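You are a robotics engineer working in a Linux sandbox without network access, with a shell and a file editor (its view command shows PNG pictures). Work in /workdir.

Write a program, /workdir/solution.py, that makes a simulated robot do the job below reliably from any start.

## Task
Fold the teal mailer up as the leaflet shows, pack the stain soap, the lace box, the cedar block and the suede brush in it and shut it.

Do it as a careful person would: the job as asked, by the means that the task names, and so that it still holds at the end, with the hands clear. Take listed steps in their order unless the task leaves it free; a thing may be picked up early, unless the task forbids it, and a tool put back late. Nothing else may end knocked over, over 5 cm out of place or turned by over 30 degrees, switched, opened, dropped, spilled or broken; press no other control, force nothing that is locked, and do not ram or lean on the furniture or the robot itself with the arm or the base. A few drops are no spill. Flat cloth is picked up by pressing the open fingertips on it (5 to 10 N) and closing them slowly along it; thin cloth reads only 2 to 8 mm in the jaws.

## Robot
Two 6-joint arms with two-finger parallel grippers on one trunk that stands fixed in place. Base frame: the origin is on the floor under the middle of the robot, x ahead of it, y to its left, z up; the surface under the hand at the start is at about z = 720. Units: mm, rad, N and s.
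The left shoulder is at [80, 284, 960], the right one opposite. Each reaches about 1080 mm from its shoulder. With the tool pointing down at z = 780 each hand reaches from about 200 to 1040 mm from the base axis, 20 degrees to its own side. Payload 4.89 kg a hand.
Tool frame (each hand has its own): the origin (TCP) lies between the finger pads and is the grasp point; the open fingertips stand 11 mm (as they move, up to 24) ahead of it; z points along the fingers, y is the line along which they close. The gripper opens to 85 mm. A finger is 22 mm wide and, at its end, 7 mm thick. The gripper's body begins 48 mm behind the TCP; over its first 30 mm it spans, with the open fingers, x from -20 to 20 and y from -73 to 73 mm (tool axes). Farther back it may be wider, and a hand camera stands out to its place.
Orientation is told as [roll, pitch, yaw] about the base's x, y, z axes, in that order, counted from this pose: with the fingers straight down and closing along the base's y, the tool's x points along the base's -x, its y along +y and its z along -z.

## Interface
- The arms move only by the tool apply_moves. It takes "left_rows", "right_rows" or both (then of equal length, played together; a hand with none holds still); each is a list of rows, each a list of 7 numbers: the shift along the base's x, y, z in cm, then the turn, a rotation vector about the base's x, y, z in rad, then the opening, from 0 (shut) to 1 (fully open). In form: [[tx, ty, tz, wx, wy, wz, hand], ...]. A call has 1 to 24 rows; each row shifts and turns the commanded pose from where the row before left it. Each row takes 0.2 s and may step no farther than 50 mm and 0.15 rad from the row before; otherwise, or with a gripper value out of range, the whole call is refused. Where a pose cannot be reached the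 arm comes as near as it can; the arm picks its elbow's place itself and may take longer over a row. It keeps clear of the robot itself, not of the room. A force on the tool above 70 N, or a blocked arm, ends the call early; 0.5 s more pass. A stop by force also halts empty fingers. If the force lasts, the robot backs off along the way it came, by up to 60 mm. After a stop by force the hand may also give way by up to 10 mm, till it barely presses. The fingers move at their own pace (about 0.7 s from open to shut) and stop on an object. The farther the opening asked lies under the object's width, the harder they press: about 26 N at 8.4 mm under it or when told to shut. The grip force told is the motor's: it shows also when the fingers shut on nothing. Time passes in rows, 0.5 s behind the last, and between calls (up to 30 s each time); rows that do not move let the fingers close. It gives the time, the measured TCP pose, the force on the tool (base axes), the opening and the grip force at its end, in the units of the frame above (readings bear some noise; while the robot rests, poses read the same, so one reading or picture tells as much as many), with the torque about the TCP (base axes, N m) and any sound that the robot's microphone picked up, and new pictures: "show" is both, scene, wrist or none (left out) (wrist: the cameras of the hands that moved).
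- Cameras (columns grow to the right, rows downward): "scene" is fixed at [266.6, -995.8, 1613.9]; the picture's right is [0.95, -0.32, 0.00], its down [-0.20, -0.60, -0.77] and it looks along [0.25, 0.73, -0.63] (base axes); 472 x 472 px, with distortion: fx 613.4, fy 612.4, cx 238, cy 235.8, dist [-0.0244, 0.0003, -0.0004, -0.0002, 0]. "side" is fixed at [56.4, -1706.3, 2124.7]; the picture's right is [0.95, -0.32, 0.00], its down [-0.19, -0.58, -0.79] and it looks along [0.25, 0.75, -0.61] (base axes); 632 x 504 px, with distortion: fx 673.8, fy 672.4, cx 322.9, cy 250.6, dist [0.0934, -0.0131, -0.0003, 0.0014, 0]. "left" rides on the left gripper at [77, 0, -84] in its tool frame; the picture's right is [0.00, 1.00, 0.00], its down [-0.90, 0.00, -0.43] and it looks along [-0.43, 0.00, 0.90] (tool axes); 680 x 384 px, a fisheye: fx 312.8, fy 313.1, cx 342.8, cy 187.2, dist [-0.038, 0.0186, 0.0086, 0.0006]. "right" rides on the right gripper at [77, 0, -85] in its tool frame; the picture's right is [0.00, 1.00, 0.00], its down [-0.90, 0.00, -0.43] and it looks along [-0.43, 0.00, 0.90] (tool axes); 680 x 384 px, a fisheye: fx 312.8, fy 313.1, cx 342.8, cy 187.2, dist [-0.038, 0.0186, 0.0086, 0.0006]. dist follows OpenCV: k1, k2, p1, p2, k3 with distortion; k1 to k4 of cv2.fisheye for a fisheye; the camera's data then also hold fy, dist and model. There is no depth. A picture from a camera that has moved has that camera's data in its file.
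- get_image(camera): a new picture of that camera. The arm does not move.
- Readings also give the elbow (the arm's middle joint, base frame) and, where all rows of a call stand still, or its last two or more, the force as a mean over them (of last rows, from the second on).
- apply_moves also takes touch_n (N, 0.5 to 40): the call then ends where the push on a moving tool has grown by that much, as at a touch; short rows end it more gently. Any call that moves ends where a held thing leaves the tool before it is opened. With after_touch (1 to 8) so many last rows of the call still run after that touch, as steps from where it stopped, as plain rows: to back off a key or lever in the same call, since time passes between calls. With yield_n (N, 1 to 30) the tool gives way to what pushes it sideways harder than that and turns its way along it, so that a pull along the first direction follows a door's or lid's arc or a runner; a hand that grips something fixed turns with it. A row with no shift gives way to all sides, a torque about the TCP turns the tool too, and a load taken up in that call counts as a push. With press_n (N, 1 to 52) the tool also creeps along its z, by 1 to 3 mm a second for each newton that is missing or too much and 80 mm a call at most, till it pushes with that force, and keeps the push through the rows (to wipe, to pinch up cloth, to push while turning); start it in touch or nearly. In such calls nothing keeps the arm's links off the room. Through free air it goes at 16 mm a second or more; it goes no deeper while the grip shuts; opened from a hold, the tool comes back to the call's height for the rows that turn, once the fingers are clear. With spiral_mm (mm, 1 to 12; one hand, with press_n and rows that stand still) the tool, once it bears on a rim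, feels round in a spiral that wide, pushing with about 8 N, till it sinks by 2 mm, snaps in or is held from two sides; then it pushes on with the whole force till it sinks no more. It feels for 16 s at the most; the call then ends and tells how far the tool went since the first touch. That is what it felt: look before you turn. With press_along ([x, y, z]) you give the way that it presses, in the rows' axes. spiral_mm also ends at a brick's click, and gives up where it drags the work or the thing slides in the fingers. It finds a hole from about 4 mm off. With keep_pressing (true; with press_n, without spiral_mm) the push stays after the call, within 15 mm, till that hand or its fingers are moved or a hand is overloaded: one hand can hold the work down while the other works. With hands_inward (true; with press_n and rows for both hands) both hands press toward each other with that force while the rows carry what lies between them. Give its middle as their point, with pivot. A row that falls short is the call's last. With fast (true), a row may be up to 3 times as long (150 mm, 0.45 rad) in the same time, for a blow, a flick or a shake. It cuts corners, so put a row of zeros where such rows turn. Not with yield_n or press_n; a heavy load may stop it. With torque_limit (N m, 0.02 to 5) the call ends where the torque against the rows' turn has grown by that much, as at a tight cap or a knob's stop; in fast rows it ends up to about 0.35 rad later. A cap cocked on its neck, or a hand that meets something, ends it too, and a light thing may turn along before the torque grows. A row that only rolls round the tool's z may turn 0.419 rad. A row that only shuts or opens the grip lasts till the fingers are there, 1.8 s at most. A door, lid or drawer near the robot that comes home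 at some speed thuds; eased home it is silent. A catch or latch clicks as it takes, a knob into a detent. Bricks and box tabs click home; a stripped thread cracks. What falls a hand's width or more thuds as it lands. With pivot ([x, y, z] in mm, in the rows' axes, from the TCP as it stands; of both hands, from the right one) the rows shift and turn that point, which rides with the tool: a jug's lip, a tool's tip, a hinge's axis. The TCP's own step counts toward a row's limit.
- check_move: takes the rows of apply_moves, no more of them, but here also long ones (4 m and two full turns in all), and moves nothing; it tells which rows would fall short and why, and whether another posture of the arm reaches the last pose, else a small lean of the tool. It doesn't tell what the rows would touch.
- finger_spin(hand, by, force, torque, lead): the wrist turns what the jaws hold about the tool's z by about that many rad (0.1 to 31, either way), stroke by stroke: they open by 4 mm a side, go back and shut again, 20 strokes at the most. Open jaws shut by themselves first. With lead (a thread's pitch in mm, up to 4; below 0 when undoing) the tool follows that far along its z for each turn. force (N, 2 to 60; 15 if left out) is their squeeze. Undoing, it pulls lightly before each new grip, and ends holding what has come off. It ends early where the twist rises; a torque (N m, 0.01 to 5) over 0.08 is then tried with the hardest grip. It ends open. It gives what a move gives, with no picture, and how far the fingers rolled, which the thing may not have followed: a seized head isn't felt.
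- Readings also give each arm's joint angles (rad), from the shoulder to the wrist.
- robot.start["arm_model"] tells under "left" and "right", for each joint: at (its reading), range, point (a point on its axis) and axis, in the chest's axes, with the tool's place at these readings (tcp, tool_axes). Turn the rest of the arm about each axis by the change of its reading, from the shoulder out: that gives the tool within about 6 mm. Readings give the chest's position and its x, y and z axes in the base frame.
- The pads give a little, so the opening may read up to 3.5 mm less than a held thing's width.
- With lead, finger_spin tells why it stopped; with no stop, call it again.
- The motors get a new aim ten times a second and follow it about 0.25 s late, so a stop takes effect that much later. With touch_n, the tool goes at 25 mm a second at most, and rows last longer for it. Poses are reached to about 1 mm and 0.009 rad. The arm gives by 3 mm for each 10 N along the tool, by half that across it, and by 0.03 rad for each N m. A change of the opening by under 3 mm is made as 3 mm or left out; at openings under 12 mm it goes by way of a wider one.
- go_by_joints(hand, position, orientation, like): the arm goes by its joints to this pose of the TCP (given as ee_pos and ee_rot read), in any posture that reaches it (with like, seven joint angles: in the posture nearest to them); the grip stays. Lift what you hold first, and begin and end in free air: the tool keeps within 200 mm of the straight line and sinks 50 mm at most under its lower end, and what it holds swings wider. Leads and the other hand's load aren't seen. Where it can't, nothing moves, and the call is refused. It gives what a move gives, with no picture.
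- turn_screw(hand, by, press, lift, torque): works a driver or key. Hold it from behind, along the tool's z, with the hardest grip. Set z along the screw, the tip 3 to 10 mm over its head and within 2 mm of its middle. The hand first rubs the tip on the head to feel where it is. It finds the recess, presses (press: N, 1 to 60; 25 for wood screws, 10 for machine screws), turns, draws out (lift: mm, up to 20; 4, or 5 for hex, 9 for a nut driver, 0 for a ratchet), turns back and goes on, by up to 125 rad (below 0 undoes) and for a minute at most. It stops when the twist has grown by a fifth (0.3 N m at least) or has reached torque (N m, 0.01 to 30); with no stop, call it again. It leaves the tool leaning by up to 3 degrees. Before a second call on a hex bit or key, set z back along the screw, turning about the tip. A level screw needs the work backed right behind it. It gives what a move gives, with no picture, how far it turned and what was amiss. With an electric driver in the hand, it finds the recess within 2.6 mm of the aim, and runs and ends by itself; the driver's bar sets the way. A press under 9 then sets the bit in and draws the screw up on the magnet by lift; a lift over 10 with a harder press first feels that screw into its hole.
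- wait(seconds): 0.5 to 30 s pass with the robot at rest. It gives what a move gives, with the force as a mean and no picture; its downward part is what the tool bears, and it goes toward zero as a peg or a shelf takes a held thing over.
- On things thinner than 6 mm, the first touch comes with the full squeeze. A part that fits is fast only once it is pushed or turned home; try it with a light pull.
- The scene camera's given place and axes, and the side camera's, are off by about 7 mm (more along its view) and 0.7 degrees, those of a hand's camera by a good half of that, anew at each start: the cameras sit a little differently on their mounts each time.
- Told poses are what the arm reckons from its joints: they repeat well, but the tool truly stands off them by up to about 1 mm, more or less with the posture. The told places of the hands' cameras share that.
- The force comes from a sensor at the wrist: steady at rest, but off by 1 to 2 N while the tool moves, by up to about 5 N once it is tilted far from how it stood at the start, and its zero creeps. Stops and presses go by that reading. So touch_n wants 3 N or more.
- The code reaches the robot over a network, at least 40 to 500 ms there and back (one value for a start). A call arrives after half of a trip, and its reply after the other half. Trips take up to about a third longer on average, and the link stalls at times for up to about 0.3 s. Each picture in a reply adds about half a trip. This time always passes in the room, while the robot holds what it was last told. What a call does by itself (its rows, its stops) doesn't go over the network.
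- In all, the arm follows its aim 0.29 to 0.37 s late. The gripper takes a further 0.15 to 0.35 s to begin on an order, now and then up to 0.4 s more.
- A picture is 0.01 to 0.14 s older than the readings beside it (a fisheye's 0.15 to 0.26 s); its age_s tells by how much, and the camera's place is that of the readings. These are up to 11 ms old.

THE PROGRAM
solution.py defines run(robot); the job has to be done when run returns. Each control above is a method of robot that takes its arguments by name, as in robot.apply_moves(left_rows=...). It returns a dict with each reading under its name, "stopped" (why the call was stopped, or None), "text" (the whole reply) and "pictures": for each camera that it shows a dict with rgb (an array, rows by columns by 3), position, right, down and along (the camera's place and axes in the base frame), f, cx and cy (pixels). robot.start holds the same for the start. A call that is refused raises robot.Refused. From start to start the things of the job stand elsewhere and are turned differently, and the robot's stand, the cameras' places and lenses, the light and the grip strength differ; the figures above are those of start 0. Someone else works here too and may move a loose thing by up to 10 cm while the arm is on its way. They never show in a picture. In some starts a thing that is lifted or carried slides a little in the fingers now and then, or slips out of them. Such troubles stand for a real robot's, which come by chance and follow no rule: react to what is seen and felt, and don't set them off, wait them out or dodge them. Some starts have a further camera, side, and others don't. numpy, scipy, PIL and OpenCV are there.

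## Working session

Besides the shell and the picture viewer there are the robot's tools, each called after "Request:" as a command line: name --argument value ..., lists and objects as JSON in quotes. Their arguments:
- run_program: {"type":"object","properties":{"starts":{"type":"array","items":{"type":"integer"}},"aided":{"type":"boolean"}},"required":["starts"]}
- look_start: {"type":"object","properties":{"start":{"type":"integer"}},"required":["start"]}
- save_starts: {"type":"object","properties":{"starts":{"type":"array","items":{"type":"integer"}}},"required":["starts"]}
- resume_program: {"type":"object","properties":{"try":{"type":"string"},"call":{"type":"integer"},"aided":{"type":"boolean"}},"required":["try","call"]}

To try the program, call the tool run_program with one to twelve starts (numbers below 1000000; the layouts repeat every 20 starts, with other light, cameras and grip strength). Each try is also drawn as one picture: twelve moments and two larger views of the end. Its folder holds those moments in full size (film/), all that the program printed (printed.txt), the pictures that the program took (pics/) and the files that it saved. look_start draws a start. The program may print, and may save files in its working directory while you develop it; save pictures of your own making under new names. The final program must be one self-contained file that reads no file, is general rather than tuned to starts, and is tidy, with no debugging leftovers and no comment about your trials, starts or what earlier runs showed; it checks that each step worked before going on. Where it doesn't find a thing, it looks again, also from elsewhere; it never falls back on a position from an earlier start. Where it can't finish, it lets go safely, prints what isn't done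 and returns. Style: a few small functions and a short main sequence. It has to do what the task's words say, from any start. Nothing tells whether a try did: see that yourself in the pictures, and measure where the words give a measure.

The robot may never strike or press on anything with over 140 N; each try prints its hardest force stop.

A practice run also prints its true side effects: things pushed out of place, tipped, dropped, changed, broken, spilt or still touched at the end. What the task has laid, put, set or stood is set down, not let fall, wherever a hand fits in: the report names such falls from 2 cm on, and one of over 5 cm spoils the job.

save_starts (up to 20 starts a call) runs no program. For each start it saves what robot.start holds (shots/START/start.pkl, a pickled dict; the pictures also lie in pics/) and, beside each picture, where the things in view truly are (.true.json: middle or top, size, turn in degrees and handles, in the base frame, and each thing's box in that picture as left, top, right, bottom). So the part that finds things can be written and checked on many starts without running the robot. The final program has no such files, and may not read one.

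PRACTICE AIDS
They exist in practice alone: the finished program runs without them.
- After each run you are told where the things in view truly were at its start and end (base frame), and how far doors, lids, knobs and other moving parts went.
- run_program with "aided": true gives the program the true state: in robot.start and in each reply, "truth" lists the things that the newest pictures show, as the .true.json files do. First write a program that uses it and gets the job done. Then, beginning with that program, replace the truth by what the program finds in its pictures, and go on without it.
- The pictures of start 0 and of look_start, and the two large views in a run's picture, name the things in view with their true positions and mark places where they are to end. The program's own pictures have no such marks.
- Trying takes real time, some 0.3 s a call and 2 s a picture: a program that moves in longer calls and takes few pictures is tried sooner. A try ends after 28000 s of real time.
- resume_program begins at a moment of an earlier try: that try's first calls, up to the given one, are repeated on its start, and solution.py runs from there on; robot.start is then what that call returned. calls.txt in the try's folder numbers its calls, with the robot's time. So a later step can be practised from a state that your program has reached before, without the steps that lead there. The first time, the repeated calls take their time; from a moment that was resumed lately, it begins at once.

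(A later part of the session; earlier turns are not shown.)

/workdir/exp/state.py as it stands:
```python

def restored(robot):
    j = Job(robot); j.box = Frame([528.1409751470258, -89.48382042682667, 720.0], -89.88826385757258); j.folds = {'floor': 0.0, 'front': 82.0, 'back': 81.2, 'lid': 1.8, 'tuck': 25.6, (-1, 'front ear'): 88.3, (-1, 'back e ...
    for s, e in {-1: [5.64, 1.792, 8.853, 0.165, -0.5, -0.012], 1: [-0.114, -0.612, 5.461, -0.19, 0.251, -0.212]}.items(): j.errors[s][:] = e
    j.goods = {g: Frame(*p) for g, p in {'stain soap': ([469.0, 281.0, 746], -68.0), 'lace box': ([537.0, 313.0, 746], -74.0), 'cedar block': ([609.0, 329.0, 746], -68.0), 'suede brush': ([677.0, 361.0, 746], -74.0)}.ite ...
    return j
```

```bash
cd /workdir && cat src/vision.py
```

```text
def blank():
    """The flat mailer's panels: name -> (parent, point on its crease, way out from the crease, outline)."""
    def strip(u0, u1, v0, v1):
        return [(u0, v0), (u1, v0), (u1, v1), (u0, v1)]

    panels = {"floor": (None, 0 * U, V, strip(-98.2, 98.2, -61.5, 61.5)),
              "front": ("floor", -61.5 * V, -V, strip(-95, 95, -119, -61.5)),
              "back": ("floor", 61.5 * V, V, strip(-95, 95, 61.5, 119.7)),
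              "lid": ("back", 119.7 * V, V, strip(-87, 87, 119.7, 239.3)),
              "tuck": ("lid", 239.3 * V, V, [(-82, 239.3), (82, 239.3), (82, 272), (77, 284), (65, 290),
                                             (-65, 290), (-77, 284), (-82, 272)])}
    ear = np.array([(95, 65.1), (148, 65.1), (151, 67), (151, 102), (127, 115), (95, 118)])
    wing = [(87, 122), (97, 125), (107, 132), (116, 142), (124, 153), (130, 164), (134, 172), (134, 214), (87, 231)]
    for side in NAME:
        for name, parent, outline in (
                ("front ear", "front", ear * [1, -1]), ("back ear", "back", ear), ("wing", "lid", wing),
                ("outer", "floor", strip(98.3, 156.7, -61.5, 61.5)), ("top", (side, "outer"), strip(156.7, 163.4, -58, 58)),
                ("inner", (side, "top"), [(163.4, -58), (218, -55), (218, 55), (163.4, 58)])):
            panels[side, name] = parent, side * outline[0][0] * U, side * U, np.multiply(outline, [side, 1])
    for name, (*crease, corners) in panels.items():
        corners = np.c_[corners, np.zeros(len(corners))]
        panels[name] = *crease, np.vstack([np.linspace(a, b, 1 + int(np.linalg.norm(b - a) / 6), endpoint=False)
                                           for a, b in zip(corners, np.roll(corners, -1, 0))])
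    return panels


PANELS = blank()


def outlines(box, folds):
    """Each panel's outline and normal in the room, with the creases folded by these angles."""
    places = {None: (box.axes, box.world(1.5 * Z))}
    for name, (parent, point, out, outline) in PANELS.items():
        axes, origin = places[parent]
        folded = axes @ turn(np.cross(out, Z), folds.get(name, 0))
        places[name] = folded, origin + (axes - folded) @ point
    return [(places[name][1] + panel[3] @ places[name][0].T, places[name][0][:, 2]) for name, panel in PANELS.items()]


def sample(image, pixels):
    flat = pixels.reshape(-1, pixels.shape[-2], 2).astype(np.float32)
    return cv2.remap(image, flat, None, cv2.INTER_LINEAR).reshape(pixels.shape[:-1])


class View:
    """A picture from a hand's camera, whose mounting `error` is a shift (mm) and a turn (degrees)."""

    def __init__(self, picture, error):
        self.camera, self.error = picture, error
        rgb = cv2.GaussianBlur(picture["rgb"].astype(np.float32) / 255, (0, 0), 0.7)
        hue, saturation, value = cv2.split(cv2.cvtColor(rgb, cv2.COLOR_RGB2HSV))
        wood = (hue > 20) & (hue < 50) & (saturation > 0.2) & (value > 0.2)
        if wood.mean() > 0.05:
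            rgb *= WOOD / np.median(rgb[wood], axis=0)
        self.hue, self.saturation, self.value = cv2.split(cv2.cvtColor(rgb, cv2.COLOR_RGB2HSV))
        self.tint = rgb @ np.float32([-1, 0.5, 0.5])
        self.teal = (self.hue > 160) & (self.hue < 198) & (self.saturation > 0.25) & (self.tint > 0.04)
        self.warm = (self.hue < 70) & (self.saturation > 0.12) & (self.value > 0.2)
        self.evidence = self.teal.astype(np.float32) - self.warm

    def project(self, points):
        camera = self.camera
        axes = np.array([camera["right"], camera["down"], camera["along"]])
        seen = ((points - camera["position"]) @ axes.T - self.error[:3]) @ turn(self.error[3:], 1)
        radius = np.hypot(seen[..., 0], seen[..., 1]) + 1e-9
        angle = np.minimum(np.arctan2(radius, seen[..., 2]), 1.5)
        bent = angle * np.polyval([*camera["dist"][::-1], 1], angle ** 2)
        return seen[..., :2] * (bent / radius)[..., None] * [camera["f"], camera["fy"]] + [camera["cx"], camera["cy"]]

    def faces(self, panels):
        """Where the outlines of the panels' nearer faces lie in the picture."""
        return [self.project(outline + 1.5 * normal * np.sign((self.camera["position"] - outline[0]) @ normal))
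                for outline, normal in panels]

    def silhouette(self, faces):
        mask = np.zeros(self.teal.shape, np.uint8)
        for face in faces:
            cv2.fillPoly(mask, [np.round(8 * face).astype(np.int32)], 1, shift=3)
        return mask

    def edges(self, panels, reach):
        """The silhouette's points that have a step from card to table within reach: indices, steps, normals."""
        faces = self.faces(panels)
        points, mask = np.vstack(faces), self.silhouette(faces)
        normals = np.vstack([np.roll(face, 1, 0) - np.roll(face, -1, 0) for face in faces])[:, ::-1] * [1, -1]
        normals /= np.linalg.norm(normals, axis=1, keepdims=True) + 1e-9
        normals *= sample(mask, points - 2 * normals)[:, None] - 1.0 * sample(mask, points + 2 * normals)[:, None]
        steps = np.arange(-reach, reach + 0.1, 0.5)

        def probe(image, beyond):
            return sample(image, points[:, None] + (steps[:, None] + beyond) * normals[:, None])

        fall = np.maximum(probe(self.tint, -0.5) - probe(self.tint, 0.5), 0)
        for beyond in -3, 3, 7:
            fall *= probe(self.evidence, beyond) * np.sign(beyond) < -0.5
        nearest = steps[np.argmax(fall / (1 + (steps / reach) ** 2), axis=1)]
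        fall *= abs(steps - nearest[:, None]) <= 2
        found = np.flatnonzero(fall.sum(1) > 0.05)
        offsets = fall[found] @ steps / fall[found].sum(1)
        return found, points[found] + offsets[:, None] * normals[found], normals[found]

    def plan(self, mask, centre, half, pitch):
        """The mask as seen from above on the level of `centre`, and the place of its first cell."""
        span = np.arange(-half, half, pitch)
        points = centre + span[None, :, None] * U + span[:, None, None] * V
        return (sample(np.float32(mask), self.project(points)) > 0.5).astype(np.uint8), points[0, 0]


def search(views, box, folds, reach, swing):
    """The place, within reach (mm) and swing (degrees) of the given one, that covers the most card."""
    panels = outlines(Frame(0 * U, 0), folds)
    points = np.vstack([0.85 * outline + 0.15 * outline.mean(0) for outline, _ in panels])[::6]
    while reach > 5:
        span, best = np.linspace(-reach, reach, 19), []
        origins = box.origin + (span[:, None, None] * U + span[:, None] * V).reshape(-1, 1, 3)
        for yaw in box.yaw + np.linspace(-swing, swing, 11 + 2 * int(swing / 12)):
            spots = origins + points @ turn(Z, yaw).T
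            scores = sum(sample(view.evidence, view.project(spots)).sum(1) for view in views)
            best.append((scores.max(), yaw, *origins[scores.argmax(), 0]))
        _, yaw, *origin = max(best)
        box, reach, swing = Frame(origin, yaw), reach / 4, min(swing / 3, 15)
    return box


def agreement(views, box, folds):
    """How well the folded model covers the card, and only the card, in the pictures."""
    panels = outlines(box, folds)
    return sum((view.evidence * view.silhouette(view.faces(panels))).sum() for view in views)


def refine(views, box, folds, free, errors=()):
    """Fits the place, the free creases and any cameras' errors to the card's edges. Also counts those that fit."""
    def model(x):
        for error, values in zip(errors, x[3 + len(free):].reshape(-1, 6)):
            error[:] = values
        return Frame(box.origin + [*x[:2], 0], box.yaw + x[2]), {**folds, **{k: folds[k] + a for k, a in zip(free, x[3:])}}

    def misfit(x):
        panels = outlines(*model(x))
        return np.concatenate([((np.vstack(view.faces(panels))[found] - steps) * normals).sum(1)
                               for view, (found, steps, normals) in zip(views, matches)])

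    def cost(x):
        off = misfit(x) * 5 / reach
        return np.r_[np.sign(off) * np.sqrt(np.log1p(off ** 2)), x / spread]

    spread = np.array([30, 30, 10] + [5] * len(free) + [1, 1, 1.5, 0.1, 0.1, 0.1] * len(errors))
    x = np.zeros(len(spread))
    for reach in (14, 7, 3):
        matches = [view.edges(outlines(*model(x)), reach) for view in views]
        x = least_squares(cost, x, x_scale=spread, max_nfev=8).x
    return *model(x), (abs(misfit(x)) < 1.2).sum()


def locate(views, box, folds, loose, unsure=()):
    """The mailer's place and folds that fit the pictures best, starting from what is believed."""
    def likeliest(place, guess, crease):
        angles = guess[crease] + np.arange(-120, 121, 10)
        return max(angles[abs(angles - 35) < 68], key=lambda a: agreement(views, place, {**guess, crease: a}) - 4 * abs(a - guess[crease]))

    fits, free = [], [crease for crease in PANELS if crease in (*loose, *unsure)]
    for place in box, search(views, box, folds, 120, 30):
        guess = dict(folds)
        for crease in unsure:
            guess[crease] = likeliest(place, guess, crease)
        fits.append(refine(views, place, guess, free))
    return max(fits, key=lambda fit: fit[2])


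def colour_of(view, good):
    hue, saturation = (view.hue + 60) % 360 - 60, view.saturation
    return {"stain soap": (hue > 44) & (hue < 70) & (saturation > 0.3),
            "lace box": (hue < 10) & (saturation > 0.1) & (view.value > 0.2),
            "cedar block": (hue > 9) & (hue < 25) & (saturation > 0.25),
            "suede brush": (view.value < 0.3) & (view.tint < 0.03)}[good]


def find_good(views, good, centre, half):
    """The frame of the patch with the good's colour that is nearest to its size, or None."""
    size, pitch, found = GOODS[good][0], 1 + half // 250, []
    for view in views:
        mask, corner = view.plan(colour_of(view, good), centre, half, pitch)
        kernel = np.ones((1 + 2 * (2 // pitch),) * 2)
        mask = cv2.morphologyEx(cv2.morphologyEx(mask, cv2.MORPH_CLOSE, kernel), cv2.MORPH_OPEN, kernel)
        for patch in cv2.findContours(mask, cv2.RETR_LIST, cv2.CHAIN_APPROX_SIMPLE)[0]:
            middle, sides, yaw = cv2.minAreaRect(patch)
            filled = -cv2.contourArea(patch, oriented=True) / (1 + np.prod(sides))
            misfit = abs(pitch * np.sort(sides)[::-1] - size).sum() + 30 * (1 - filled)
            found.append((misfit, *(corner[:2] + pitch * np.array(middle)), (yaw + 90 * (sides[1] > sides[0]) + 135) % 180 - 135))
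    if found and min(found)[0] < 30:
        _, x, y, yaw = min(found)
        SEEN[good] = min(found)[0]
        return Frame([x, y, centre[2]], yaw)
    return None


def slid_by(view, good, top):
    """How far a held good lies off the middle of the jaws, judged by the far end of its top."""
    along, across = np.arange(10, 65), np.arange(-9, 10)
    spots = top.world(along[:, None, None] * U + across[:, None] * V)
    covered = along[sample(np.float32(colour_of(view, good)), view.project(spots)).mean(1) > 0.3]
    return covered[-1] - GOODS[good][0][0] / 2 if len(covered) else 0


def leaflet_foot(views, box):
    """How far ahead the leaflet begins, judged by its teal drawings."""
    foot = np.inf
    for view in views:
        card = cv2.dilate(view.silhouette(view.faces(outlines(box, {}))), np.ones((15, 15)))
        mask, corner = view.plan(view.teal & (card == 0), box.origin + 450 * U, 330, 4)
        columns = np.flatnonzero(cv2.erode(mask, np.ones((3, 3))).any(0))
        foot = min([foot, *(corner[0] + 4 * columns[:1] - 25)])
    return foot
```

```bash
cd /workdir && cat src/job.py
```

```text
def above(pose, height):
    return pose[0] + height * Z, pose[1], pose[2]


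def chain(start, out, *links):
    """The end of a row of panels, each given as (length, fold angle), that lay flat along `out`."""
    angles = np.cumsum([angle for _, angle in links])
    return start + sum(length * polar(out, Z, angle) for (length, _), angle in zip(links, angles))


def between(*keys, count=6):
    """Evenly spread steps from each key to the next."""
    return np.vstack([keys[0]] + [np.linspace(a, b, count + 1)[1:] for a, b in zip(keys, keys[1:])])


class Bench:
    """The hands, their cameras, and what is known of the mailer and the goods."""

    def __init__(self, robot):
        self.hands, self.attempt = Hands(robot), 0
        self.errors = {side: np.zeros(6) for side in NAME}
        self.box, self.folds, self.goods = None, dict.fromkeys(PANELS, 0), {}
        self.loose = {"front", "back", "lid", "tuck"}

    def view(self, side):
        return View(self.hands.robot.get_image(camera=NAME[side])["pictures"][NAME[side]], self.errors[side])

    def pictures(self, *sides):
        self.hands.wait(0.5)
        return [self.view(side) for side in sides]

    def withdraw(self):
        """Lets go and draws each hand that is low back along its fingers."""
        ways = {}
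        for side in NAME:
            (position, axes, asked), gap = self.hands.aim[side], self.hands.pose(side)[2]
            if position[2] < TABLE + 130:
                gap = min(OPEN, gap + 12) if gap > asked + 2.5 else asked
                ways[side] = [(position, axes, gap)] * 2 + [(position - 70 * axes[:, 2] + 15 * Z, axes, gap)]
        if ways:
            self.hands.move(ways)

    def lookouts(self, shift=0 * U):
        """Pictures of the mailer from both sides."""
        x, y, _ = self.box.world(85 * V) - 85 * U
        stand = Frame([max(x, 400), y, TABLE], -90)
        self.withdraw()
        self.hands.move({side: [stand.pose(side * 170 * U - 70 * V + 260 * Z + shift, OPEN, side * 65, side * 10 * U)]
                         for side in NAME})
        views = self.pictures(*NAME)
        self.hands.settle(*[side for side in NAME if np.abs(self.hands.pose(side)[1] - self.hands.aim[side][1]).max() > 0.025])
        return views

    def stand_aside(self, side, *ys):
        """Takes an idle hand out of the way of work at these places."""
        y = -side * (max(-side * y for y in ys) + 330)
        self.hands.go(side, Frame([380, y, TABLE], -90).pose(260 * Z, OPEN, side * 65, side * 10 * U))

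    def overlook(self, x, y, height):
        """Pictures of the table from high above."""
        self.hands.move({side: [Frame([x, 0, TABLE], -90).pose([side * y, 0, height], OPEN)] for side in NAME})
        return self.pictures(*NAME)

    def survey(self):
        """Finds the flat mailer, the goods and the leaflet, and gauges the cameras on the mailer."""
        views = []
        for place in (430, 230, 420), (540, 260, 380), (380, 170, 480):
            views += self.overlook(*place)
            box = search(views, Frame([500, -70, TABLE], -90), self.folds, 280, 180)
            self.box, _, fit = refine(views, box, self.folds, [])
            self.goods = {good: find_good(views, good, np.array([560, 300, BOARD + 17]), 400) for good in GOODS}
            told(self, 'survey', views, fit)
            if fit > 80 and all(self.goods.values()):
                break
        else:
            raise Failed("the mailer and the goods are not all to be seen")
        near = self.lookouts(150 * V - 30 * Z) + self.lookouts()
        box, _, fit = refine(near, search(near, self.box, self.folds, 120, 30), self.folds, [])
        unmoved = np.linalg.norm(box.origin - self.box.origin) < 12
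        self.box, _, fit = refine(near + views * int(unmoved), box, self.folds, [], list(self.errors.values()))
        told(self, 'gauged', near, fit)
        return leaflet_foot(views + near, self.box), min(good.origin[1] for good in self.goods.values())

    def look(self, *unsure):
        """Finds the mailer anew, and the angles of the creases that are in doubt."""
        views = []
        for shift in 0 * U, 60 * V + 50 * Z, -40 * V + 90 * Z:
            views += self.lookouts(shift)
            box, folds, fit = locate(views, self.box, self.folds, self.loose, unsure)
            if fit > 50:
                self.box, self.folds = box, folds
                told(self, 'look', views, fit)
                return
        raise Failed("the mailer is not to be seen")

    def fold(self, action, expected, *arguments):
        """Does a step until the creases are seen to stand at about the expected angles."""
        for self.attempt in range(5):
            worked = False
            try:
                action(*arguments)
                self.folds.update(expected)
                worked = True
            except Failed as trouble:
                print(f"{action.__name__}: {trouble}")
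                dbg(self, 'FAILED ' + str(trouble)[:70])
            self.look(*expected)
            if worked and all(self.folds[crease] > angle - 12 for crease, angle in expected.items()):
                self.folds.update({crease: angle for crease, angle in expected.items() if crease not in self.loose})
                return
        raise Failed(f"the step '{action.__name__.replace('_', ' ')}' does not work")


class Tray(Bench):
    """The steps that fold the flat mailer into an open tray."""

    def floor_grip(self, side, u=30, v=-3):
        """A hold on the floor that leaves the other side free."""
        return Frame(self.box.world(side * u * U + v * V), -90).pose(8 * Z, 20, side * 90, side * 27 * U)

    def pin(self, side, pose, newtons):
        """Presses the mailer on the table with the fingertips."""
        hands = self.hands
        hands.go(side, above(pose, 5))
        zero = hands.force(side)
        hands.go(side, above(pose, -0.27 * newtons), step=2.5)
        if not hands.push(side, zero, (-Z, newtons)):
            raise Failed("no hold on the mailer")

    def peel(self, side, grip, hinge, out, length, start, newtons=16, end=55):
        """Butts the shut fingers against the edge of a panel, `start` degrees off the table, and lifts it by friction."""
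        hands, box = self.hands, self.box
        outward, start = box.axes @ out, start * (start > 6)

        def finger(reach, height, angle=0):
            tip = hinge * [1, 1, 0] + height * Z + (12 if out[1] else 8) * out + reach * polar(out, Z, angle)
            return box.pose(tip, 0, 0, -2 * out)

        def place(pose):
            return (pose[0] - finger(0, 0)[0]) @ np.c_[outward, Z]

        hands.move({side: [finger(length + 8, 90), finger(length + 8, 4)], -side: [above(grip, 90), above(grip, 6)]})
        zero, edge = hands.force(side), length * np.cos(np.radians(start))
        on_table = hands.go(side, finger(length + 8, -4), step=1, touch_n=3)
        low = place(hands.aim[side])[1] - 0.7 if on_table else (-3, 0.8)[self.attempt % 2]
        self.pin(-side, grip, 45)
        hands.go(side, finger(length + 8, low), finger(edge - 2, low), step=2.5)
        hands.push(side, zero, (-outward, newtons), *[(-Z, 2.5)] * on_table)
        dbg(self, 'pushed low %.1f' % low)
        if (hands.force(side) - zero) @ outward < newtons / 2:
            raise Failed("the fingers missed the panel's edge")
        if out[1]:
            self.box = Frame(box.origin + (place(hands.pose(side))[0] - edge) * outward, box.yaw)
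        reach, low = place(hands.aim[side])
        radius, low = reach / np.cos(np.radians(start)), low - reach * np.tan(np.radians(start))
        feed = 1.0
        for angles in start + np.array([1, 2.5, 5, 8, 12, 16, 20, 24]), np.linspace(start + 28, end, 8):
            radii = radius - feed * np.linspace(0.4, 1, len(angles))
            hands.go(side, *[finger(r, low, angle) for r, angle in zip(radii, angles)])
            thrust = (hands.force(side) - zero) @ polar(outward, Z, angles[-1])
            ARC.append('%d:%.0f' % (angles[-1], thrust))
            if thrust < 2:
                raise Failed("the panel slipped off the fingers")
            radius, feed = radii[-1], np.clip(0.2 * (newtons - thrust) + 0.3, -1, 2)
        hands.go(side, finger(length + 3, 0, end - 7), finger(length + 16 + 8 * abs(out[0]), 0, 32), step=15)
        dbg(self, 'peeled')

    def crease(self, side, way, inward):
        """Pushes a wall over as far as it goes and lets the crease set."""
        hands, zero = self.hands, self.hands.force(side)
        hands.go(side, *way)
        over = self.box.axes @ polar(inward, -Z, 47)
        for _ in range(3):
            if (zero - hands.force(side)) @ over < 6.5:
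                hands.go(side, hands.shifted(side, 2 * over))
        dbg(self, 'over')
        hands.wait(10)

    def free_hand(self):
        """The hand on whose side the front wall lies, else the left."""
        return RIGHT if np.cos(np.radians(self.box.yaw)) > 0.57 else LEFT

    def front_wall(self):
        hands, side = self.hands, self.free_hand()
        hinge, grip = np.array([side * 21, -61.5, 1.5]), self.floor_grip(-side, -10, 38)

        def finger(point, angle):
            return self.box.pose(point - 11 * V, 0, 0, -min(15, angle / 6) * V)

        if self.folds["front"] < 22:
            self.peel(side, grip, hinge, -V, 57.5, self.folds["front"])
        else:
            hands.move({side: [finger(hinge - 65 * V + 90 * Z, 0)], -side: [above(grip, 90), above(grip, 6)]})
            self.pin(-side, grip, 45)
        hands.go(side, finger(hinge - 65 * V + 4 * Z, 0))
        self.crease(side, [finger(chain(hinge, -V, (54, a)) - 18 * Z, a) for a in range(25, 86, 10)]
                    + [finger(chain(hinge, -V, (44, a), (3, -90)), a) for a in range(95, 136, 10)], V)
        hands.go(side, *[finger(chain(hinge, -V, (47, a), (3, -90)), a) for a in (120, 100, 80, 60)],
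                 finger(hinge - 30 * V + 90 * Z, 0))

    def slide_to(self, x, y):
        """Takes the mailer by its front wall and slides it to a place, with its lid pointing ahead."""
        for _ in range(4):
            shift, swing = [x, y, TABLE] - self.box.origin, (90 - self.box.yaw) % 360 - 180
            if np.linalg.norm(shift) < 15 and abs(swing) < 5:
                return
            side, yaw = self.free_hand(), 90 if swing > 20 else -90
            frames = [Frame(self.box.origin + part * shift, self.box.yaw + turned * swing)
                      for part, turned in between((0, 0), (0.6, 0.15), (1, 1), count=3)]

            def pinch(frame, gap):
                return frame.pose(-62 * V + 28 * Z, gap, yaw)

            self.stand_aside(-side, self.box.origin[1], y)
            self.hands.go(side, above(pinch(self.box, 50), 90), pinch(self.box, 50), *[pinch(self.box, 0)] * 2)
            self.hands.go(side, *[pinch(frame, 0) for frame in frames], step=20)
            self.box = frames[-1]
            self.hands.go(side, *[pinch(self.box, 40)] * 2, above(pinch(self.box, 40), 70))
            self.look()
        raise Failed("the mailer cannot be slid into place")

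    def lift_lid(self):
        """Peels the tuck flap off the table and lifts lid and back wall by it."""
        hands, hinge = self.hands, np.array([0, 61.5, 1.5])

        def finger(point, lean=10):
            return self.box.pose(point + 11 * V, 0, 0, lean * V + 10 * U)

        if self.folds["tuck"] < 20:
            self.peel(RIGHT, self.floor_grip(LEFT, 40, 165), hinge + 177.8 * V, V, 50.7, self.folds["tuck"])
            hands.go(LEFT, hands.shifted(LEFT, 90 * Z))
        else:
            hands.go(RIGHT, finger(hinge + 231 * V + 150 * Z))
        grip = self.flap_grip()
        hands.move({LEFT: [above(grip, 80), above(grip, 6)], RIGHT: [finger(hinge + 231 * V + 4 * Z)]})
        self.pin(LEFT, grip, 35)
        way = []
        for wall, lid, tuck in between((0, 0, 28), (4, 4, 36), (30, 8, 32), (70, 10, 30), (112, 10, 30), count=4):
            edge = chain(hinge, V, (58.2, wall), (119.6, lid), (50.7, tuck))
            way.append(finger(edge - 20 * polar(V, Z, max(90, wall + lid + tuck)), min(25, 10 + wall / 4)))
        hands.go(RIGHT, *way, step=20)
        hands.wait(2)
        dbg(self, 'raised')
        hands.go(RIGHT, finger(hinge - 90 * V + 265 * Z, 20))

    def flap_grip(self):
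        """A hold on the flat left side wall, out of the lid's way."""
        return self.box.pose(-178 * U + 7 * Z, OPEN, -90, -22 * U)

    def back_wall(self):
        hands, box, hinge = self.hands, self.box, np.array([20, 61.5, 1.5])

        def finger(point, lean):
            return box.pose(point + 7 * V, 0, 90, lean * V + 10 * U)

        grip = self.flap_grip()
        hands.move({LEFT: [above(grip, 80), above(grip, 6)], RIGHT: [finger(hinge + 215 * V - 20 * U + 255 * Z, 8)]})
        self.pin(LEFT, grip, 35)
        hands.go(RIGHT, finger(hinge + 215 * V - 20 * U + 100 * Z, 8), finger(hinge + 100 * V + 45 * Z, 50))
        way = [finger(chain(hinge, V, (46, a), (4, -90)) - 5 * V + 3 * Z, 50) for a in range(34, 139, 8)]
        self.crease(RIGHT, way, -V)
        hands.go(RIGHT, *way[:2:-2], finger(hinge + 80 * V + 40 * U + 70 * Z, 45),
                 box.pose(200 * U + 100 * V + 120 * Z, 0, 90, 20 * U))

    def ears(self, side):
        """Turns both ears of a side inwards, then sets the walls that they pressed back upright."""
        hands, box = self.hands, self.box
        out, grip = side * U, self.floor_grip(-side)
        hands.move({side: [box.pose(190 * out - 40 * V + 90 * Z, 0, side * 90, 40 * out)],
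                    -side: [above(grip, 90), above(grip, 6)]})
        self.pin(-side, grip, 20)
        for inward in V, -V:
            def finger(angle, radius=40):
                face = polar(out, inward, angle - 90)
                clear = 8 * abs(face @ U) + 7 * abs(face @ V) + 1
                tip = 95 * out - 65 * inward + radius * polar(out, inward, angle) + clear * face
                return box.pose(tip + (11 + 9 * np.sin(np.radians(angle))) * Z, 0, side * 90,
                                40 * out + 28 * max(0, face @ inward) * inward)

            way = [finger(a) for a in range(-15, 166, 15)]
            hands.go(side, finger(20, 85), finger(-10, 85), *way)
            hands.wait(2)
            hands.go(side, *way[-2:5:-2], finger(55, 60))
        back = (165, 40, 60), (165, 130, 125), (118, 130, 125), *[(118, 66, 130)] * 2, (118, 100, 130), (165, 100, 125)
        front = (165, -105, 60), (80, -100, 42), *[(80, -70, 42)] * 2, (80, -95, 42), (150, -95, 70)
        hands.go(side, *[box.pose([side * u, v, z], 0, side * 90, 55 * out) for u, v, z in back + front])

    def side_wall(self, side):
        """Raises a side wall and rolls its inner half over the ears with one finger of the open hand."""
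        hands, box = self.hands, self.box
        out, grip = side * U, self.floor_grip(-side)
        base = 98.3 * out + 1.5 * Z

        def finger(point, gap, outward, risen=1):
            return box.pose(point + risen * (25 * V + Z), gap, 0, outward * out - 24 * risen * V, -out)

        lifted = sum(self.folds[side, part] for part in ("outer", "top", "inner"))
        if lifted < 25:
            self.peel(side, grip, base + 61.7 * out, out, 58, lifted, 12, 62)
        else:
            hands.move({side: [finger(base + 145 * out + 90 * Z, 0, 10, 0)], -side: [above(grip, 90), above(grip, 6)]})
            self.pin(-side, grip, 45)
        way = [finger(base + 142 * out + 3 * Z, 0, 22, 0)]
        keys = (0, 26, 0, 22, 14), (0, 44, 0, 38, 32), (40, 38, 15, 28, 32), (90, 38, 55, 8, 26)
        for wall, top, gap, outward, depth in between(*keys, count=5):
            # The flap's edge has to stay above the shoulder on the finger's back.
            edge = chain(base, out, (58.4, wall), (6.7, top / 5), (54.6, top * 4 / 5))
            shoulder = edge - depth * polar(out, Z, max(90 - outward, wall + top))
            tip = shoulder - 7 * polar(Z, out, outward) + 16 * polar(out, -Z, outward)
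            way.append(finger(tip + max(0, 4.5 - tip[2]) * Z, gap, outward, (wall / 90) ** 2))
        hands.go(side, *way)
        dbg(self, 'raised')
        way = [finger(82 * out + 92 * Z, 58, 8), finger(66 * out + 88 * Z, 58, 8), finger(55 * out + 78 * Z, 62, 5)]
        for angle, outer in zip(range(0, 76, 15), (114, 110, 104, 103, 103, 103)):
            point = 93 * out + 66 * Z + (42 - angle / 12) * polar(-out, -Z, angle)
            way.append(finger(point, outer - point @ out, 0))
        hands.go(side, *way, step=4)
        dbg(self, 'roll')
        self.latch(side)
        self.folds.update({(side, "top"): 92, "front": 90, "back": 90})
        self.loose -= {"front", "back"}

    def latch(self, side):
        """Bears on the rolled wall with the palm and squeezes it till both tabs click into the floor."""
        hands, clicks = self.hands, self.hands.clicks

        def straddle(z, gap=14, v=33, lean=45):
            return self.box.pose([side * 94.5, v, z], gap, 0, -lean * V)

        hands.go(side, *[straddle(31, 14, 25, 24)] * 2, straddle(33, 14, 29, 35), straddle(34), step=8)
        zero = hands.force(side)
        for newtons in 24, 34, 44:
            hands.go(side, straddle(26), straddle(20 - newtons / 3), step=3)
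            hands.push(side, zero, (-Z, newtons))
            dbg(self, 'palm')
            hands.go(side, *[hands.shifted(side, 0, 0)] * 2)
            for _ in range(12):
                if hands.clicks < clicks + 2 and (hands.force(side) - zero)[2] < 56:
                    hands.go(side, hands.shifted(side, -2 * Z))
            dbg(self, 'seat')
            hands.go(side, *[hands.shifted(side, 0, 14)] * 2, straddle(30))
            if hands.clicks >= clicks + 2:
                hands.go(side, straddle(30, 26), straddle(80, 26, 0))
                return
        raise Failed("the tabs did not click in")
```

```bash
cd /workdir && cat src/lid.py && cat src/dev.py && cat exp/f1.py
```

```text
LID_HINGE = np.array([0, 62.5, 59.7])


def lid_axes(angle):
    """Along the lid and towards its inside, with the lid tipped so far forward from upright."""
    return polar(Z, -V, angle), polar(Z, -V, angle + 90)


class Job(Tray):
    """The steps that ready the lid, fill the tray and shut it."""

    def lid_angle(self):
        return self.folds["back"] + self.folds["lid"] - 90

    def hold_wall(self, side, *other_way):
        """Presses on a side wall's top, outside the lid's path, while the other hand gets ready."""
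        grip = self.box.pose([side * 103, -28, 60], 36, side * 90, side * 20 * U)
        self.hands.move({side: [above(grip, 60), above(grip, 6)], -side: other_way})
        self.pin(side, grip, 35)

    def wing(self, side):
        hands, box, out = self.hands, self.box, side * U
        along, inside = lid_axes(self.lid_angle())
        hinge = LID_HINGE + 87 * out + 30 * along

        def finger(angle, radius=31):
            face = polar(out, inside, angle - 90)
            clear = 7 * abs(face @ U) + 7 * abs(face @ V) + 1
            return box.pose(hinge + radius * polar(out, inside, angle) + clear * face, 0, side * 90,
                            55 * out + 12 * max(0, face @ inside) * inside)

        self.hold_wall(-side, above(finger(40, 100), 40))
        way = [finger(a) for a in np.linspace(-30, 174, 15)]
        hands.go(side, finger(-20, 80), *way)
        dbg(self, 'wing')
        hands.wait(3)
        hands.go(side, *way[-2:6:-2], finger(60, 60), finger(50, 100))

    def tuck_flap(self):
        """Pinches the tuck flap and turns it over while leaning the lid back."""
        hands, box, lid, tuck = self.hands, self.box, self.lid_angle(), self.folds["tuck"]

        def pinch(lid, tuck, gap=0, radius=16):
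            along = lid_axes(lid + tuck)[0]
            tip = LID_HINGE + 119.6 * lid_axes(lid)[0] + radius * along
            position, axes, _ = box.pose(tip, gap, -90, -(lid + tuck) * V)
            swing = turn(box.axes @ np.cross(U, along), 25)
            return box.world(tip) + swing @ (position - box.world(tip)), swing @ axes, gap

        self.hold_wall(RIGHT, above(hands.aim[LEFT], 50), pinch(lid - 3, tuck, OPEN, 90))
        hands.go(LEFT, pinch(lid - 3, tuck, OPEN), pinch(lid - 3, tuck), *[pinch(lid, tuck)] * 2)
        dbg(self, 'tuck pinched')
        hands.go(LEFT, *[pinch(*key) for key in between((lid, tuck), (-20, 75), (-42, 115))], step=15)
        hands.wait(5)
        hands.go(LEFT, *[pinch(*key) for key in between((-42, 115), (-22, 68))], *[pinch(-22, 68, 30)] * 2,
                 pinch(-22, 68, 30, 80), step=15)
        self.folds["lid"] = -18

    def hover(self, good):
        """Brings the open left hand over a good, following it if it has moved."""
        hands, place = self.hands, self.goods[good]
        for height in 150, 70, 45, 45, 45:
            hands.go(LEFT, place.pose((height - 17) * Z, GOODS[good][1] + 22, -90))
            seen = find_good(self.pictures(LEFT), good, place.origin, 140)
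            told_good(self, good, seen, height)
            if not seen:
                raise Failed(f"the {good} is not where it was")
            moved, place = np.linalg.norm(seen.origin - place.origin), seen
            self.goods[good] = place
            if height < 50 and moved < 5:
                return place
        raise Failed(f"the {good} does not lie still")

    def pick(self, good):
        """Grips a good by its long sides. Gives the height of the surface that it lay on."""
        hands, (_, width, clearance, _) = self.hands, GOODS[good]
        place = self.hover(good)
        hands.go(LEFT, place.pose(8 * Z, width + 22, -90))
        hands.go(LEFT, place.pose(-30 * Z, width + 22, -90), step=2, touch_n=4)
        position, axes, gap = hands.aim[LEFT]
        surface = position[2] - finger_reach(gap)
        dbg(self, 'surface %.1f' % surface)
        if surface > BOARD + 6:
            raise Failed(f"there is no room for the fingers beside the {good}")
        position = np.array([*position[:2], surface + clearance + finger_reach(width)])
        hands.go(LEFT, (position, axes, gap), *[(position, axes, width - 7)] * 4)
        hands.go(LEFT, hands.shifted(LEFT, 25 * Z))
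        dbg(self, 'lifted')

    def holds(self, good):
        return self.hands.pose(LEFT)[2] > GOODS[good][1] - 5

    def set_down(self, good, pose, depth):
        """Lowers the held good from a pose until it bears, and opens."""
        hands = self.hands
        hands.go(LEFT, pose)
        touched = hands.go(LEFT, above(pose, -depth), step=1, touch_n=3)
        dbg(self, 'down %d' % touched)
        hands.go(LEFT, *[hands.shifted(LEFT, Z, GOODS[good][1] + 6)] * 4)

    def put_back(self, good):
        """Returns a good that is still held to where it lay."""
        hands, place, gap = self.hands, self.goods[good], GOODS[good][1] - 7
        hands.go(LEFT, hands.shifted(LEFT, (TABLE + 110 - hands.aim[LEFT][0][2]) * Z), place.pose(70 * Z, gap, -90))
        self.set_down(good, place.pose(5 * Z, gap, -90), 35)

    def follow(self):
        """Lets the idle right hand's camera tell whether the mailer has been moved."""
        views = self.pictures(RIGHT)
        box, _, fit = locate(views, self.box, self.folds, self.loose)
        dbg(self, 'follow n=%d %s' % (fit, self.box.local(box.origin)[:2]))
        if fit > 50 and np.linalg.norm(box.origin - self.box.origin) > 12:
            self.box = box

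    def deliver(self, good):
        """Carries the held good over the left wall and sets it down in its place."""
        hands, (_, width, clearance, (u, v)) = self.hands, GOODS[good]
        lean, grip = -20 if v > 0 else 12, width - 7

        def upright(*tip, gap=grip):
            return self.box.pose(tip, gap, -90)

        def tilted(z, gap=grip):
            up = polar(Z, V, lean)
            base = np.array([u - slid, v - z * (v > 0) / 4, 3 + z + width / 2 * abs(up[1])])
            return *self.box.pose(base + clearance * up, width, -90, lean * V)[:2], gap

        def carry(*poses):
            hands.go(LEFT, *poses, step=30)
            if not self.holds(good):
                raise Failed(f"the {good} slipped out of the fingers")

        carry(upright(-175, -40, 42))
        top = Frame(self.box.world([-175, -40, 59 - clearance]), self.box.yaw)
        slid = np.clip(slid_by(*self.pictures(LEFT), good, top), -20, 20)
        dbg(self, 'slid %.1f' % slid)
        self.follow()
        carry(upright(-175, -40, 42), upright(-160, -40, 85), upright(u - slid, -30, 85), tilted(45))
        self.set_down(good, tilted(14), 17)
        hands.go(LEFT, tilted(45, width + 6), upright(u, -30, 85, gap=width + 6))

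    def packed(self, good):
        """Looks into the mailer for a good, which has to lie clear of the flaps' way."""
        for shift in 0, 50, -50:
            self.hands.go(LEFT, self.box.pose([shift - 10, -40, 140], OPEN, -90, -10 * V))
            seen = find_good(self.pictures(LEFT), good, self.box.world(20 * Z), 110)
            told_good(self, good, seen, 0)
            if seen:
                self.goods[good] = seen
                return all(abs(self.box.local(seen.origin)[:2]) < [62, 48])
        return False

    def seek(self, good):
        """Searches the table for a good that has gone astray."""
        for x, y in (430, 230), (540, 330), (380, 170):
            seen = find_good(self.overlook(x, y, 380), good, np.array([560, 200, BOARD + 13]), 400)
            told_good(self, good, seen, 380)
            if seen:
                self.goods[good] = seen
                return
        raise Failed(f"the {good} is not to be seen")

    def pack(self, good):
        hands = self.hands
        for _ in range(5):
            try:
                self.stand_aside(RIGHT, self.box.origin[1])
                hands.go(LEFT, self.box.pose([-200, -60, 170], OPEN, -90))
                self.pick(good)
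                self.deliver(good)
            except Failed as trouble:
                print(f"pack: {trouble}")
                dbg(self, 'FAILED ' + str(trouble)[:70])
                if self.holds(good) and hands.aim[LEFT][2] < GOODS[good][1]:
                    self.put_back(good)
                self.withdraw()
                hands.go(LEFT, self.box.pose([-200, -60, 170], OPEN, -90))
            if self.packed(good):
                return
            self.seek(good)
            self.look()
        raise Failed(f"the {good} cannot be packed")

    def shut_lid(self):
        """Guides the lid down with one finger on its top and one on the tuck flap, then presses it home."""
        hands, box, start = self.hands, self.box, self.lid_angle()

        def behind(lid, lean):
            edge = LID_HINGE + 119.6 * lid_axes(lid)[0] - 15 * U
            return box.pose(edge + 2 * V - 24 * lid_axes(max(lid, -lean))[0], OPEN, -90, lean * V, V)

        def corner(lid, tuck, front):
            along, inside = lid_axes(lid)
            down, within = lid_axes(lid + tuck)
            edge = LID_HINGE + 119.6 * along - 15 * U
            rear, fore = edge - 35 * along - 1.5 * inside, edge + front * down - 1.5 * within
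            across = rear - fore
            return box.pose((rear + fore) / 2, np.linalg.norm(across), -90, -np.degrees(np.arctan2(across[2], across[1])) * V)

        def top(z):
            return box.pose([-15, -35, z], 50, -90, pad=V)

        self.hold_wall(RIGHT, above(hands.aim[LEFT], 50), above(behind(start, 5), 130))
        hands.go(LEFT, above(behind(start - 10, 5), 70), behind(start - 10, 5),
                 *[behind(a, np.interp(a, (-20, 10, 38), (5, 12, 22))) for a in np.linspace(start, 38, 9)],
                 corner(48, 40, 40), step=20)
        dbg(self, 'lid 48')
        keys = (49, 60, 39), (50, 80, 38), (52, 100, 34), *[(a, 118, 28) for a in (55, 60, 65, 70)], (75, 110, 22)
        hands.go(LEFT, *[corner(*key) for key in keys], top(88), top(88), top(66), step=5)
        hands.push(LEFT, hands.force(LEFT), (-Z, 15))
        dbg(self, 'home')
        hands.go(LEFT, top(160))


def run(robot):
    job = Job(robot)
    try:
        leaflet, goods = job.survey()
        y = min(goods - 370, -80)
        job.fold(job.front_wall, {"front": 80})
        job.slide_to(min(leaflet - 345, 540), y)
        job.fold(job.lift_lid, {"back": 50, "tuck": 23})
        job.fold(job.back_wall, {"back": 80})
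        job.slide_to(np.clip(leaflet - 230, 470, 540), y)
        for side in RIGHT, LEFT:
            job.fold(job.ears, {(side, "front ear"): 89, (side, "back ear"): 89}, side)
        for side in LEFT, RIGHT:
            job.fold(job.side_wall, {(side, "outer"): 90, (side, "inner"): 88}, side)
        for side in RIGHT, LEFT:
            job.fold(job.wing, {(side, "wing"): 94}, side)
        job.fold(job.tuck_flap, {"tuck": 66})
        for good in GOODS:
            job.pack(good)
        job.look()
        job.fold(job.shut_lid, {"lid": 90, "tuck": 90})
        print("The mailer is folded, packed and shut.")
    except (Failed, robot.Refused) as trouble:
        print(f"Not finished: {trouble}.")
        with suppress(Failed, robot.Refused):
            job.withdraw()


import builtins, json as _json
np.set_printoptions(precision=1, suppress=True, linewidth=200)
TRUTH = {}; ARC = []; LOCAL = False; VIEWS = {}; DBG = {}; ONLY = (); LOOKS = []; PICS = []
def log(*a):
    if LOCAL: builtins.print(*a)
    else:
        with open('log.txt', 'a') as f: builtins.print(*a, file=f)
def short(k):
    k = k.replace('teal mailer ', '')
    return ''.join(w[0] for w in k.split()).upper() if k != 'lid' else 'LID'
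KEYS = {'FW': 'front', 'BW': 'back', 'LID': 'lid', 'TF': 'tuck'}
for _s, _c in ((-1, 'L'), (1, 'R')):
    KEYS.update({_c + a: (_s, b) for a, b in (('FE', 'front ear'), ('BE', 'back ear'), ('LW', 'wing'), ('OW', 'outer'), ('WT', 'top'), ('IW', 'inner'))})
FRESH = {}
def _view(self, side):
    r = self.hands.robot.get_image(camera=NAME[side]); T = {t['name']: t for t in r.get('truth') or []}
    FRESH.update(T); TRUTH.update(T); v = View(r['pictures'][NAME[side]], self.errors[side]); v.side = side
    return v
Bench.view = _view
def dbg(job, tag, cams=()):
    h = job.hands; T = {t['name']: t for t in h.reply.get('truth') or []} if LOCAL else {}
    if not LOCAL:
        for c in cams or DBG.get(tag.split()[0], ()):
            T.update({t['name']: t for t in h.robot.get_image(camera=c).get('truth') or []})
    TRUTH.update(T); b = job.box; s = '  %-10s t=%.0f' % (tag, h.reply['time'])
    for side in NAME:
        p, R, g = h.pose(side); s += ' |%s %s F%s g%.0f' % (NAME[side][0], b.local(p + R[:, 2] * finger_reach(g)).round().astype(int), (h.force(side) @ b.axes).round().astype(int), g)
    if 'teal mailer' in T:
        m = T['teal mailer']; s += ' |box %s %.1f' % (b.local(m['centre'])[:2], (m['yaw'] - b.yaw + 180) % 360 - 180)
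    s += ' ' + ' '.join('%s=%.0f' % (short(k), t['now']) for k, t in sorted(T.items()) if 'now' in t and abs(t['now']) > 1 and short(k) in ONLY)
    if 'click' in h.reply['text']: s += ' CLICK'
    log(s, *ARC); ARC.clear()
    if LOCAL:
        h.robot.tag = tag
        for v in VIEWS.get(tag, ()): h.robot.snap(tag, *v)
def keep(job, tag, views, **more):
    if LOCAL: return
    import pickle
    pics = [dict(v.camera, rgb=cv2.imencode('.png', v.camera['rgb'])[1], side=v.side) for v in views]
    n = len(LOOKS); LOOKS.append(tag)
    pickle.dump(dict(tag=tag, pics=pics, errors=job.errors, truth=dict(FRESH), box=(job.box.origin, job.box.yaw), folds=job.folds, t=job.hands.reply['time'], **more), open('look%03d.pkl' % n, 'wb'))
PRIOR = {}
_locate = locate
def locate(views, box, folds, loose, unsure=()):
    PRIOR.update(prior=(box.origin, box.yaw, dict(folds), unsure), loose=set(loose)); return _locate(views, box, folds, loose, unsure)
def told(job, tag, views, fit):
    b = job.box; h = job.hands; s = '%s#%d t=%.0f n=%d at %s %.0f' % (tag, len(LOOKS), h.reply['time'], fit, b.origin[:2].round().astype(int), b.yaw)
    if 'teal mailer' in FRESH:
        m = FRESH['teal mailer']; s += ' err %s %.1f' % (b.local(m['centre'])[:2], (m['yaw'] - b.yaw + 180) % 360 - 180)
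    if tag == 'look':
        s += ' moved %s' % (b.local(PRIOR['prior'][0])[:2] * -1).round().astype(int)
        true = {KEYS[short(k)]: t['now'] for k, t in FRESH.items() if 'now' in t and short(k) in KEYS}
        for c, k in KEYS.items():
            if k in PRIOR['prior'][3] or k in true and abs(true[k] - job.folds[k]) > 5: s += ' %s=%.0f/%s' % (c, job.folds[k], '%.0f' % true[k] if k in true else '?')
    if tag == 'survey': s += ' ' + ' '.join('%s%s' % (g[:2], f and g in FRESH and (f.origin - FRESH[g]['centre'])[:2].round().astype(int)) for g, f in job.goods.items())
    if tag == 'gauged': s += ' cams %s %s foot %.0f/%s' % (job.errors[-1], job.errors[1], leaflet_foot(views, b), TRUTH['leaflet']['centre'][0] - 96 if 'leaflet' in TRUTH else '?')
    drift = max(np.linalg.norm(h.pose(k)[0] - h.aim[k][0]) for k in NAME)
    if drift > 2: s += ' DRIFT %.1f' % drift
    log(s); keep(job, tag, views, **PRIOR); FRESH.clear()
LAST = []
_find = find_good
def find_good(views, good, centre, half):
    LAST[:] = views, centre, half; return _find(views, good, centre, half)
def told_good(job, good, seen, height):
    s = '  %s#%d h=%d ' % (good[:5], len(LOOKS), height)
    if seen:
        s += 'mis %.0f at %s %.0f' % (SEEN[good], job.box.local(seen.origin)[:2].round().astype(int), (seen.yaw - job.box.yaw + 90) % 180 - 90)
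        if good in FRESH: s += ' err %s %.0f z%.0f' % ((seen.origin - FRESH[good]['centre'])[:2], (seen.yaw - FRESH[good]['yaw'] + 90) % 180 - 90, FRESH[good]['centre'][2])
    else: s += 'NOT SEEN %s' % FRESH.get(good, {}).get('centre')
    log(s); keep(job, 'good', LAST[0], good=good, centre=LAST[1], half=LAST[2]); FRESH.clear()
def note(r):
    if r['stopped'] and 'as was asked' not in r['stopped']: log('   STOP t=%.0f' % r['time'], r['stopped'][:90])
    for l in r['text'].split('\n'):
        if l and 'joints allow' not in l and 'stops so far' not in l and not re.match(r'(time|left_|right_|chest|stopped|truth|pictures?)', l): log('   NOTE t=%.0f' % r['time'], l[:200])
ONLY=('LIW','LOW','LWT','RIW','ROW','RWT')
DBG={'raised':('right','left')}
```

View /workdir/start0/pics/000_scene.png

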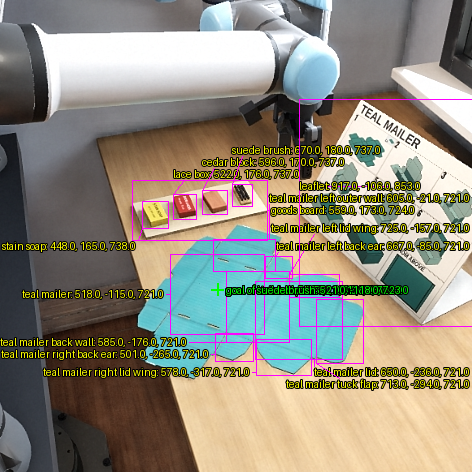

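```bash
cd /workdir && cat tools/vis.py tools/v2.py tools/v3.py tools/state.py; ls runs | tail -20; ls runs/039_start4 runs/039_start4/* | head -80; nproc
```

```text
import sys,pickle,glob,time
exec(open('/workdir/src/motion.py').read()+open('/workdir/src/vision.py').read())
np.set_printoptions(precision=1,suppress=True,linewidth=200)
def short(k):
    k=k.replace('teal mailer ',''); return ''.join(w[0] for w in k.split()).upper() if k!='lid' else 'LID'
KEYS={'FW':'front','BW':'back','LID':'lid','TF':'tuck'}
for _s,_c in((-1,'L'),(1,'R')): KEYS.update({_c+a:(_s,b) for a,b in(('FE','front ear'),('BE','back ear'),('LW','wing'),('OW','outer'),('WT','top'),('IW','inner'))})
def load(f,errors=None):
    if isinstance(f,tuple): f=glob.glob('/workdir/runs/%s/look%03d.pkl'%f)[0]
    L=pickle.load(open(f,'rb')); E=errors or L['errors']
    L['views']=[View(dict(p,rgb=cv2.imdecode(p['rgb'],1)),E[p['side']]) for p in L['pics']]
    T=L['truth']; m=T.get('teal mailer')
    L['tbox']=m and Frame([*m['centre'][:2],720],m['yaw']); L['tf']={KEYS[short(k)]:t['now'] for k,t in T.items() if 'now' in t and short(k) in KEYS}
    return L
def err(b,t): return np.r_[b.local(t.origin)[:2],(t.yaw-b.yaw+180)%360-180]
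def draw(v,box=None,folds=None,k=2,crop=None,col=(0,0,255)):
    im=cv2.resize(v.camera['rgb'][...,::-1],None,fx=k,fy=k,interpolation=cv2.INTER_CUBIC)
    if box:
        P=outlines(box,folds); F=v.faces(P)
        for f in F:
            for p in f: cv2.circle(im,tuple(np.round((p+.5)*k-.5).astype(int)),0,col,-1)
        _,S,_=v.edges(P,3)
        for p in S: cv2.circle(im,tuple(np.round((p+.5)*k-.5).astype(int)),1,(0,255,255),-1)
    return im if crop is None else im[crop[1]*k:crop[3]*k,crop[0]*k:crop[2]*k]
exec(open('/workdir/tools/vis.py').read())
import sys
for pat in sys.argv[1:]:
  for f in sorted(glob.glob('runs/%s/look*.pkl'%pat)):
    L=pickle.load(open(f,'rb'))
    if L['tag']!='look': continue
    L=load(f); o,y,folds,unsure=L['prior']; t=time.time()
    loose=L.get('loose',{'front','back','lid','tuck'})
    if '038' in f: loose={'lid','tuck'}; folds.update(front=90,back=90); folds.update({(s,'top'):92 for s in(-1,1) if folds[s,'top']>50}); folds.update({(s,'inner'):88 for s in(-1,1) if folds[s,'top']>50})
    b,fo,n=locate(L['views'],Frame(o,y),folds,loose,unsure)
    s=f[5:].replace('/look',' ')[:-4]+' n=%d'%n
    if L['tbox']: s+=' err %s was %s'%(err(b,L['tbox']),err(Frame(*L['box']),L['tbox']))
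    for c,k in KEYS.items():
        if k in unsure or k in L['tf'] and abs(L['tf'][k]-fo[k])>5: s+=' %s=%.0f/%s'%(c,fo[k],'%.0f'%L['tf'][k] if k in L['tf'] else '?')
    print(s, 'F%.0f B%.0f L%.0f'%(fo['front'],fo['back'],fo['lid']),'%.1fs'%(time.time()-t))
exec(open('/workdir/tools/vis.py').read())
ims=[]
for st,n,k in ((7,40,0),(7,41,0),(18,38,0),(18,36,0)):
    L=load(('039_start%d'%st,n)); v=L['views'][k]; im=draw(v,None,None,1); m=im.copy(); m[colour_of(v,'suede brush')]=(255,0,255)
    ims.append(np.hstack([im,m]))
cv2.imwrite('out/a.png',np.vstack(ims))
"""state.py RUNDIR LOOKNO -> writes exp/state.py, prints the call to resume at"""
import sys,pickle,glob,numpy as np
D=glob.glob('/workdir/runs/'+sys.argv[1])[0]; L=pickle.load(open(f'{D}/look{int(sys.argv[2]):03d}.pkl','rb'))
G={}
for f in sorted(glob.glob(D+'/look*.pkl')):
    X=pickle.load(open(f,'rb'))
    if X['t']<=L['t']: G.update({k:(t['centre'][:2]+[746],t['yaw']%180-180) for k,t in X['truth'].items() if k in('stain soap','lace box','cedar block','suede brush')})
open('/workdir/exp/state.py','w').write(f'''
def restored(robot):
    j = Job(robot); j.box = Frame({L['box'][0].tolist()}, {float(L['box'][1])}); j.folds = { {k:round(float(v),1) for k,v in L['folds'].items()} }
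    for s, e in { {k:v.round(3).tolist() for k,v in L['errors'].items()} }.items(): j.errors[s][:] = e
    j.goods = {{g: Frame(*p) for g, p in {G}.items()}}
    return j
''')
C=[l.split() for l in open(D+'/calls.txt') if l[0].isdigit()]
k=max(i for i,c in enumerate(C) if float(c[1])<=L['t']+.06); print(C[k-1:k+4], len(G),'goods')
032_start13
033_start0
034_start0
035_start1
035_start14
035_start15
035_start2
035_start4
035_start6
036_start14
037_start14
038_start14
039_start0
039_start11
039_start16
039_start18
039_start2
039_start4
039_start7
039_start9
runs/039_start4/calls.txt
runs/039_start4/film.png
runs/039_start4/log.txt
runs/039_start4/look000.pkl
runs/039_start4/look001.pkl
runs/039_start4/look002.pkl
runs/039_start4/look003.pkl
runs/039_start4/look004.pkl
runs/039_start4/look005.pkl
runs/039_start4/look006.pkl
runs/039_start4/look007.pkl
runs/039_start4/look008.pkl
runs/039_start4/look009.pkl
runs/039_start4/look010.pkl
runs/039_start4/look011.pkl
runs/039_start4/look012.pkl
runs/039_start4/look013.pkl
runs/039_start4/look014.pkl
runs/039_start4/look015.pkl
runs/039_start4/look016.pkl
runs/039_start4/look017.pkl
runs/039_start4/look018.pkl
runs/039_start4/look019.pkl
runs/039_start4/look020.pkl
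runs/039_start4/look021.pkl
runs/039_start4/look022.pkl
runs/039_start4/look023.pkl
runs/039_start4/look024.pkl
runs/039_start4/look025.pkl
runs/039_start4/look026.pkl
runs/039_start4/look027.pkl
runs/039_start4/look028.pkl
runs/039_start4/look029.pkl
runs/039_start4/look030.pkl
runs/039_start4/look031.pkl
runs/039_start4/look032.pkl
runs/039_start4/look033.pkl
runs/039_start4/look034.pkl
runs/039_start4/look035.pkl
runs/039_start4/look036.pkl
runs/039_start4/printed.txt
runs/039_start4/solution.py

runs/039_start4:
calls.txt
film
film.png
log.txt
look000.pkl
look001.pkl
look002.pkl
look003.pkl
look004.pkl
look005.pkl
look006.pkl
look007.pkl
look008.pkl
look009.pkl
look010.pkl
look011.pkl
look012.pkl
look013.pkl
look014.pkl
look015.pkl
look016.pkl
look017.pkl
look018.pkl
look019.pkl
look020.pkl
look021.pkl
look022.pkl
look023.pkl
look024.pkl
look025.pkl
look026.pkl
look027.pkl
look028.pkl
look029.pkl
look030.pkl
look031.pkl
2
```

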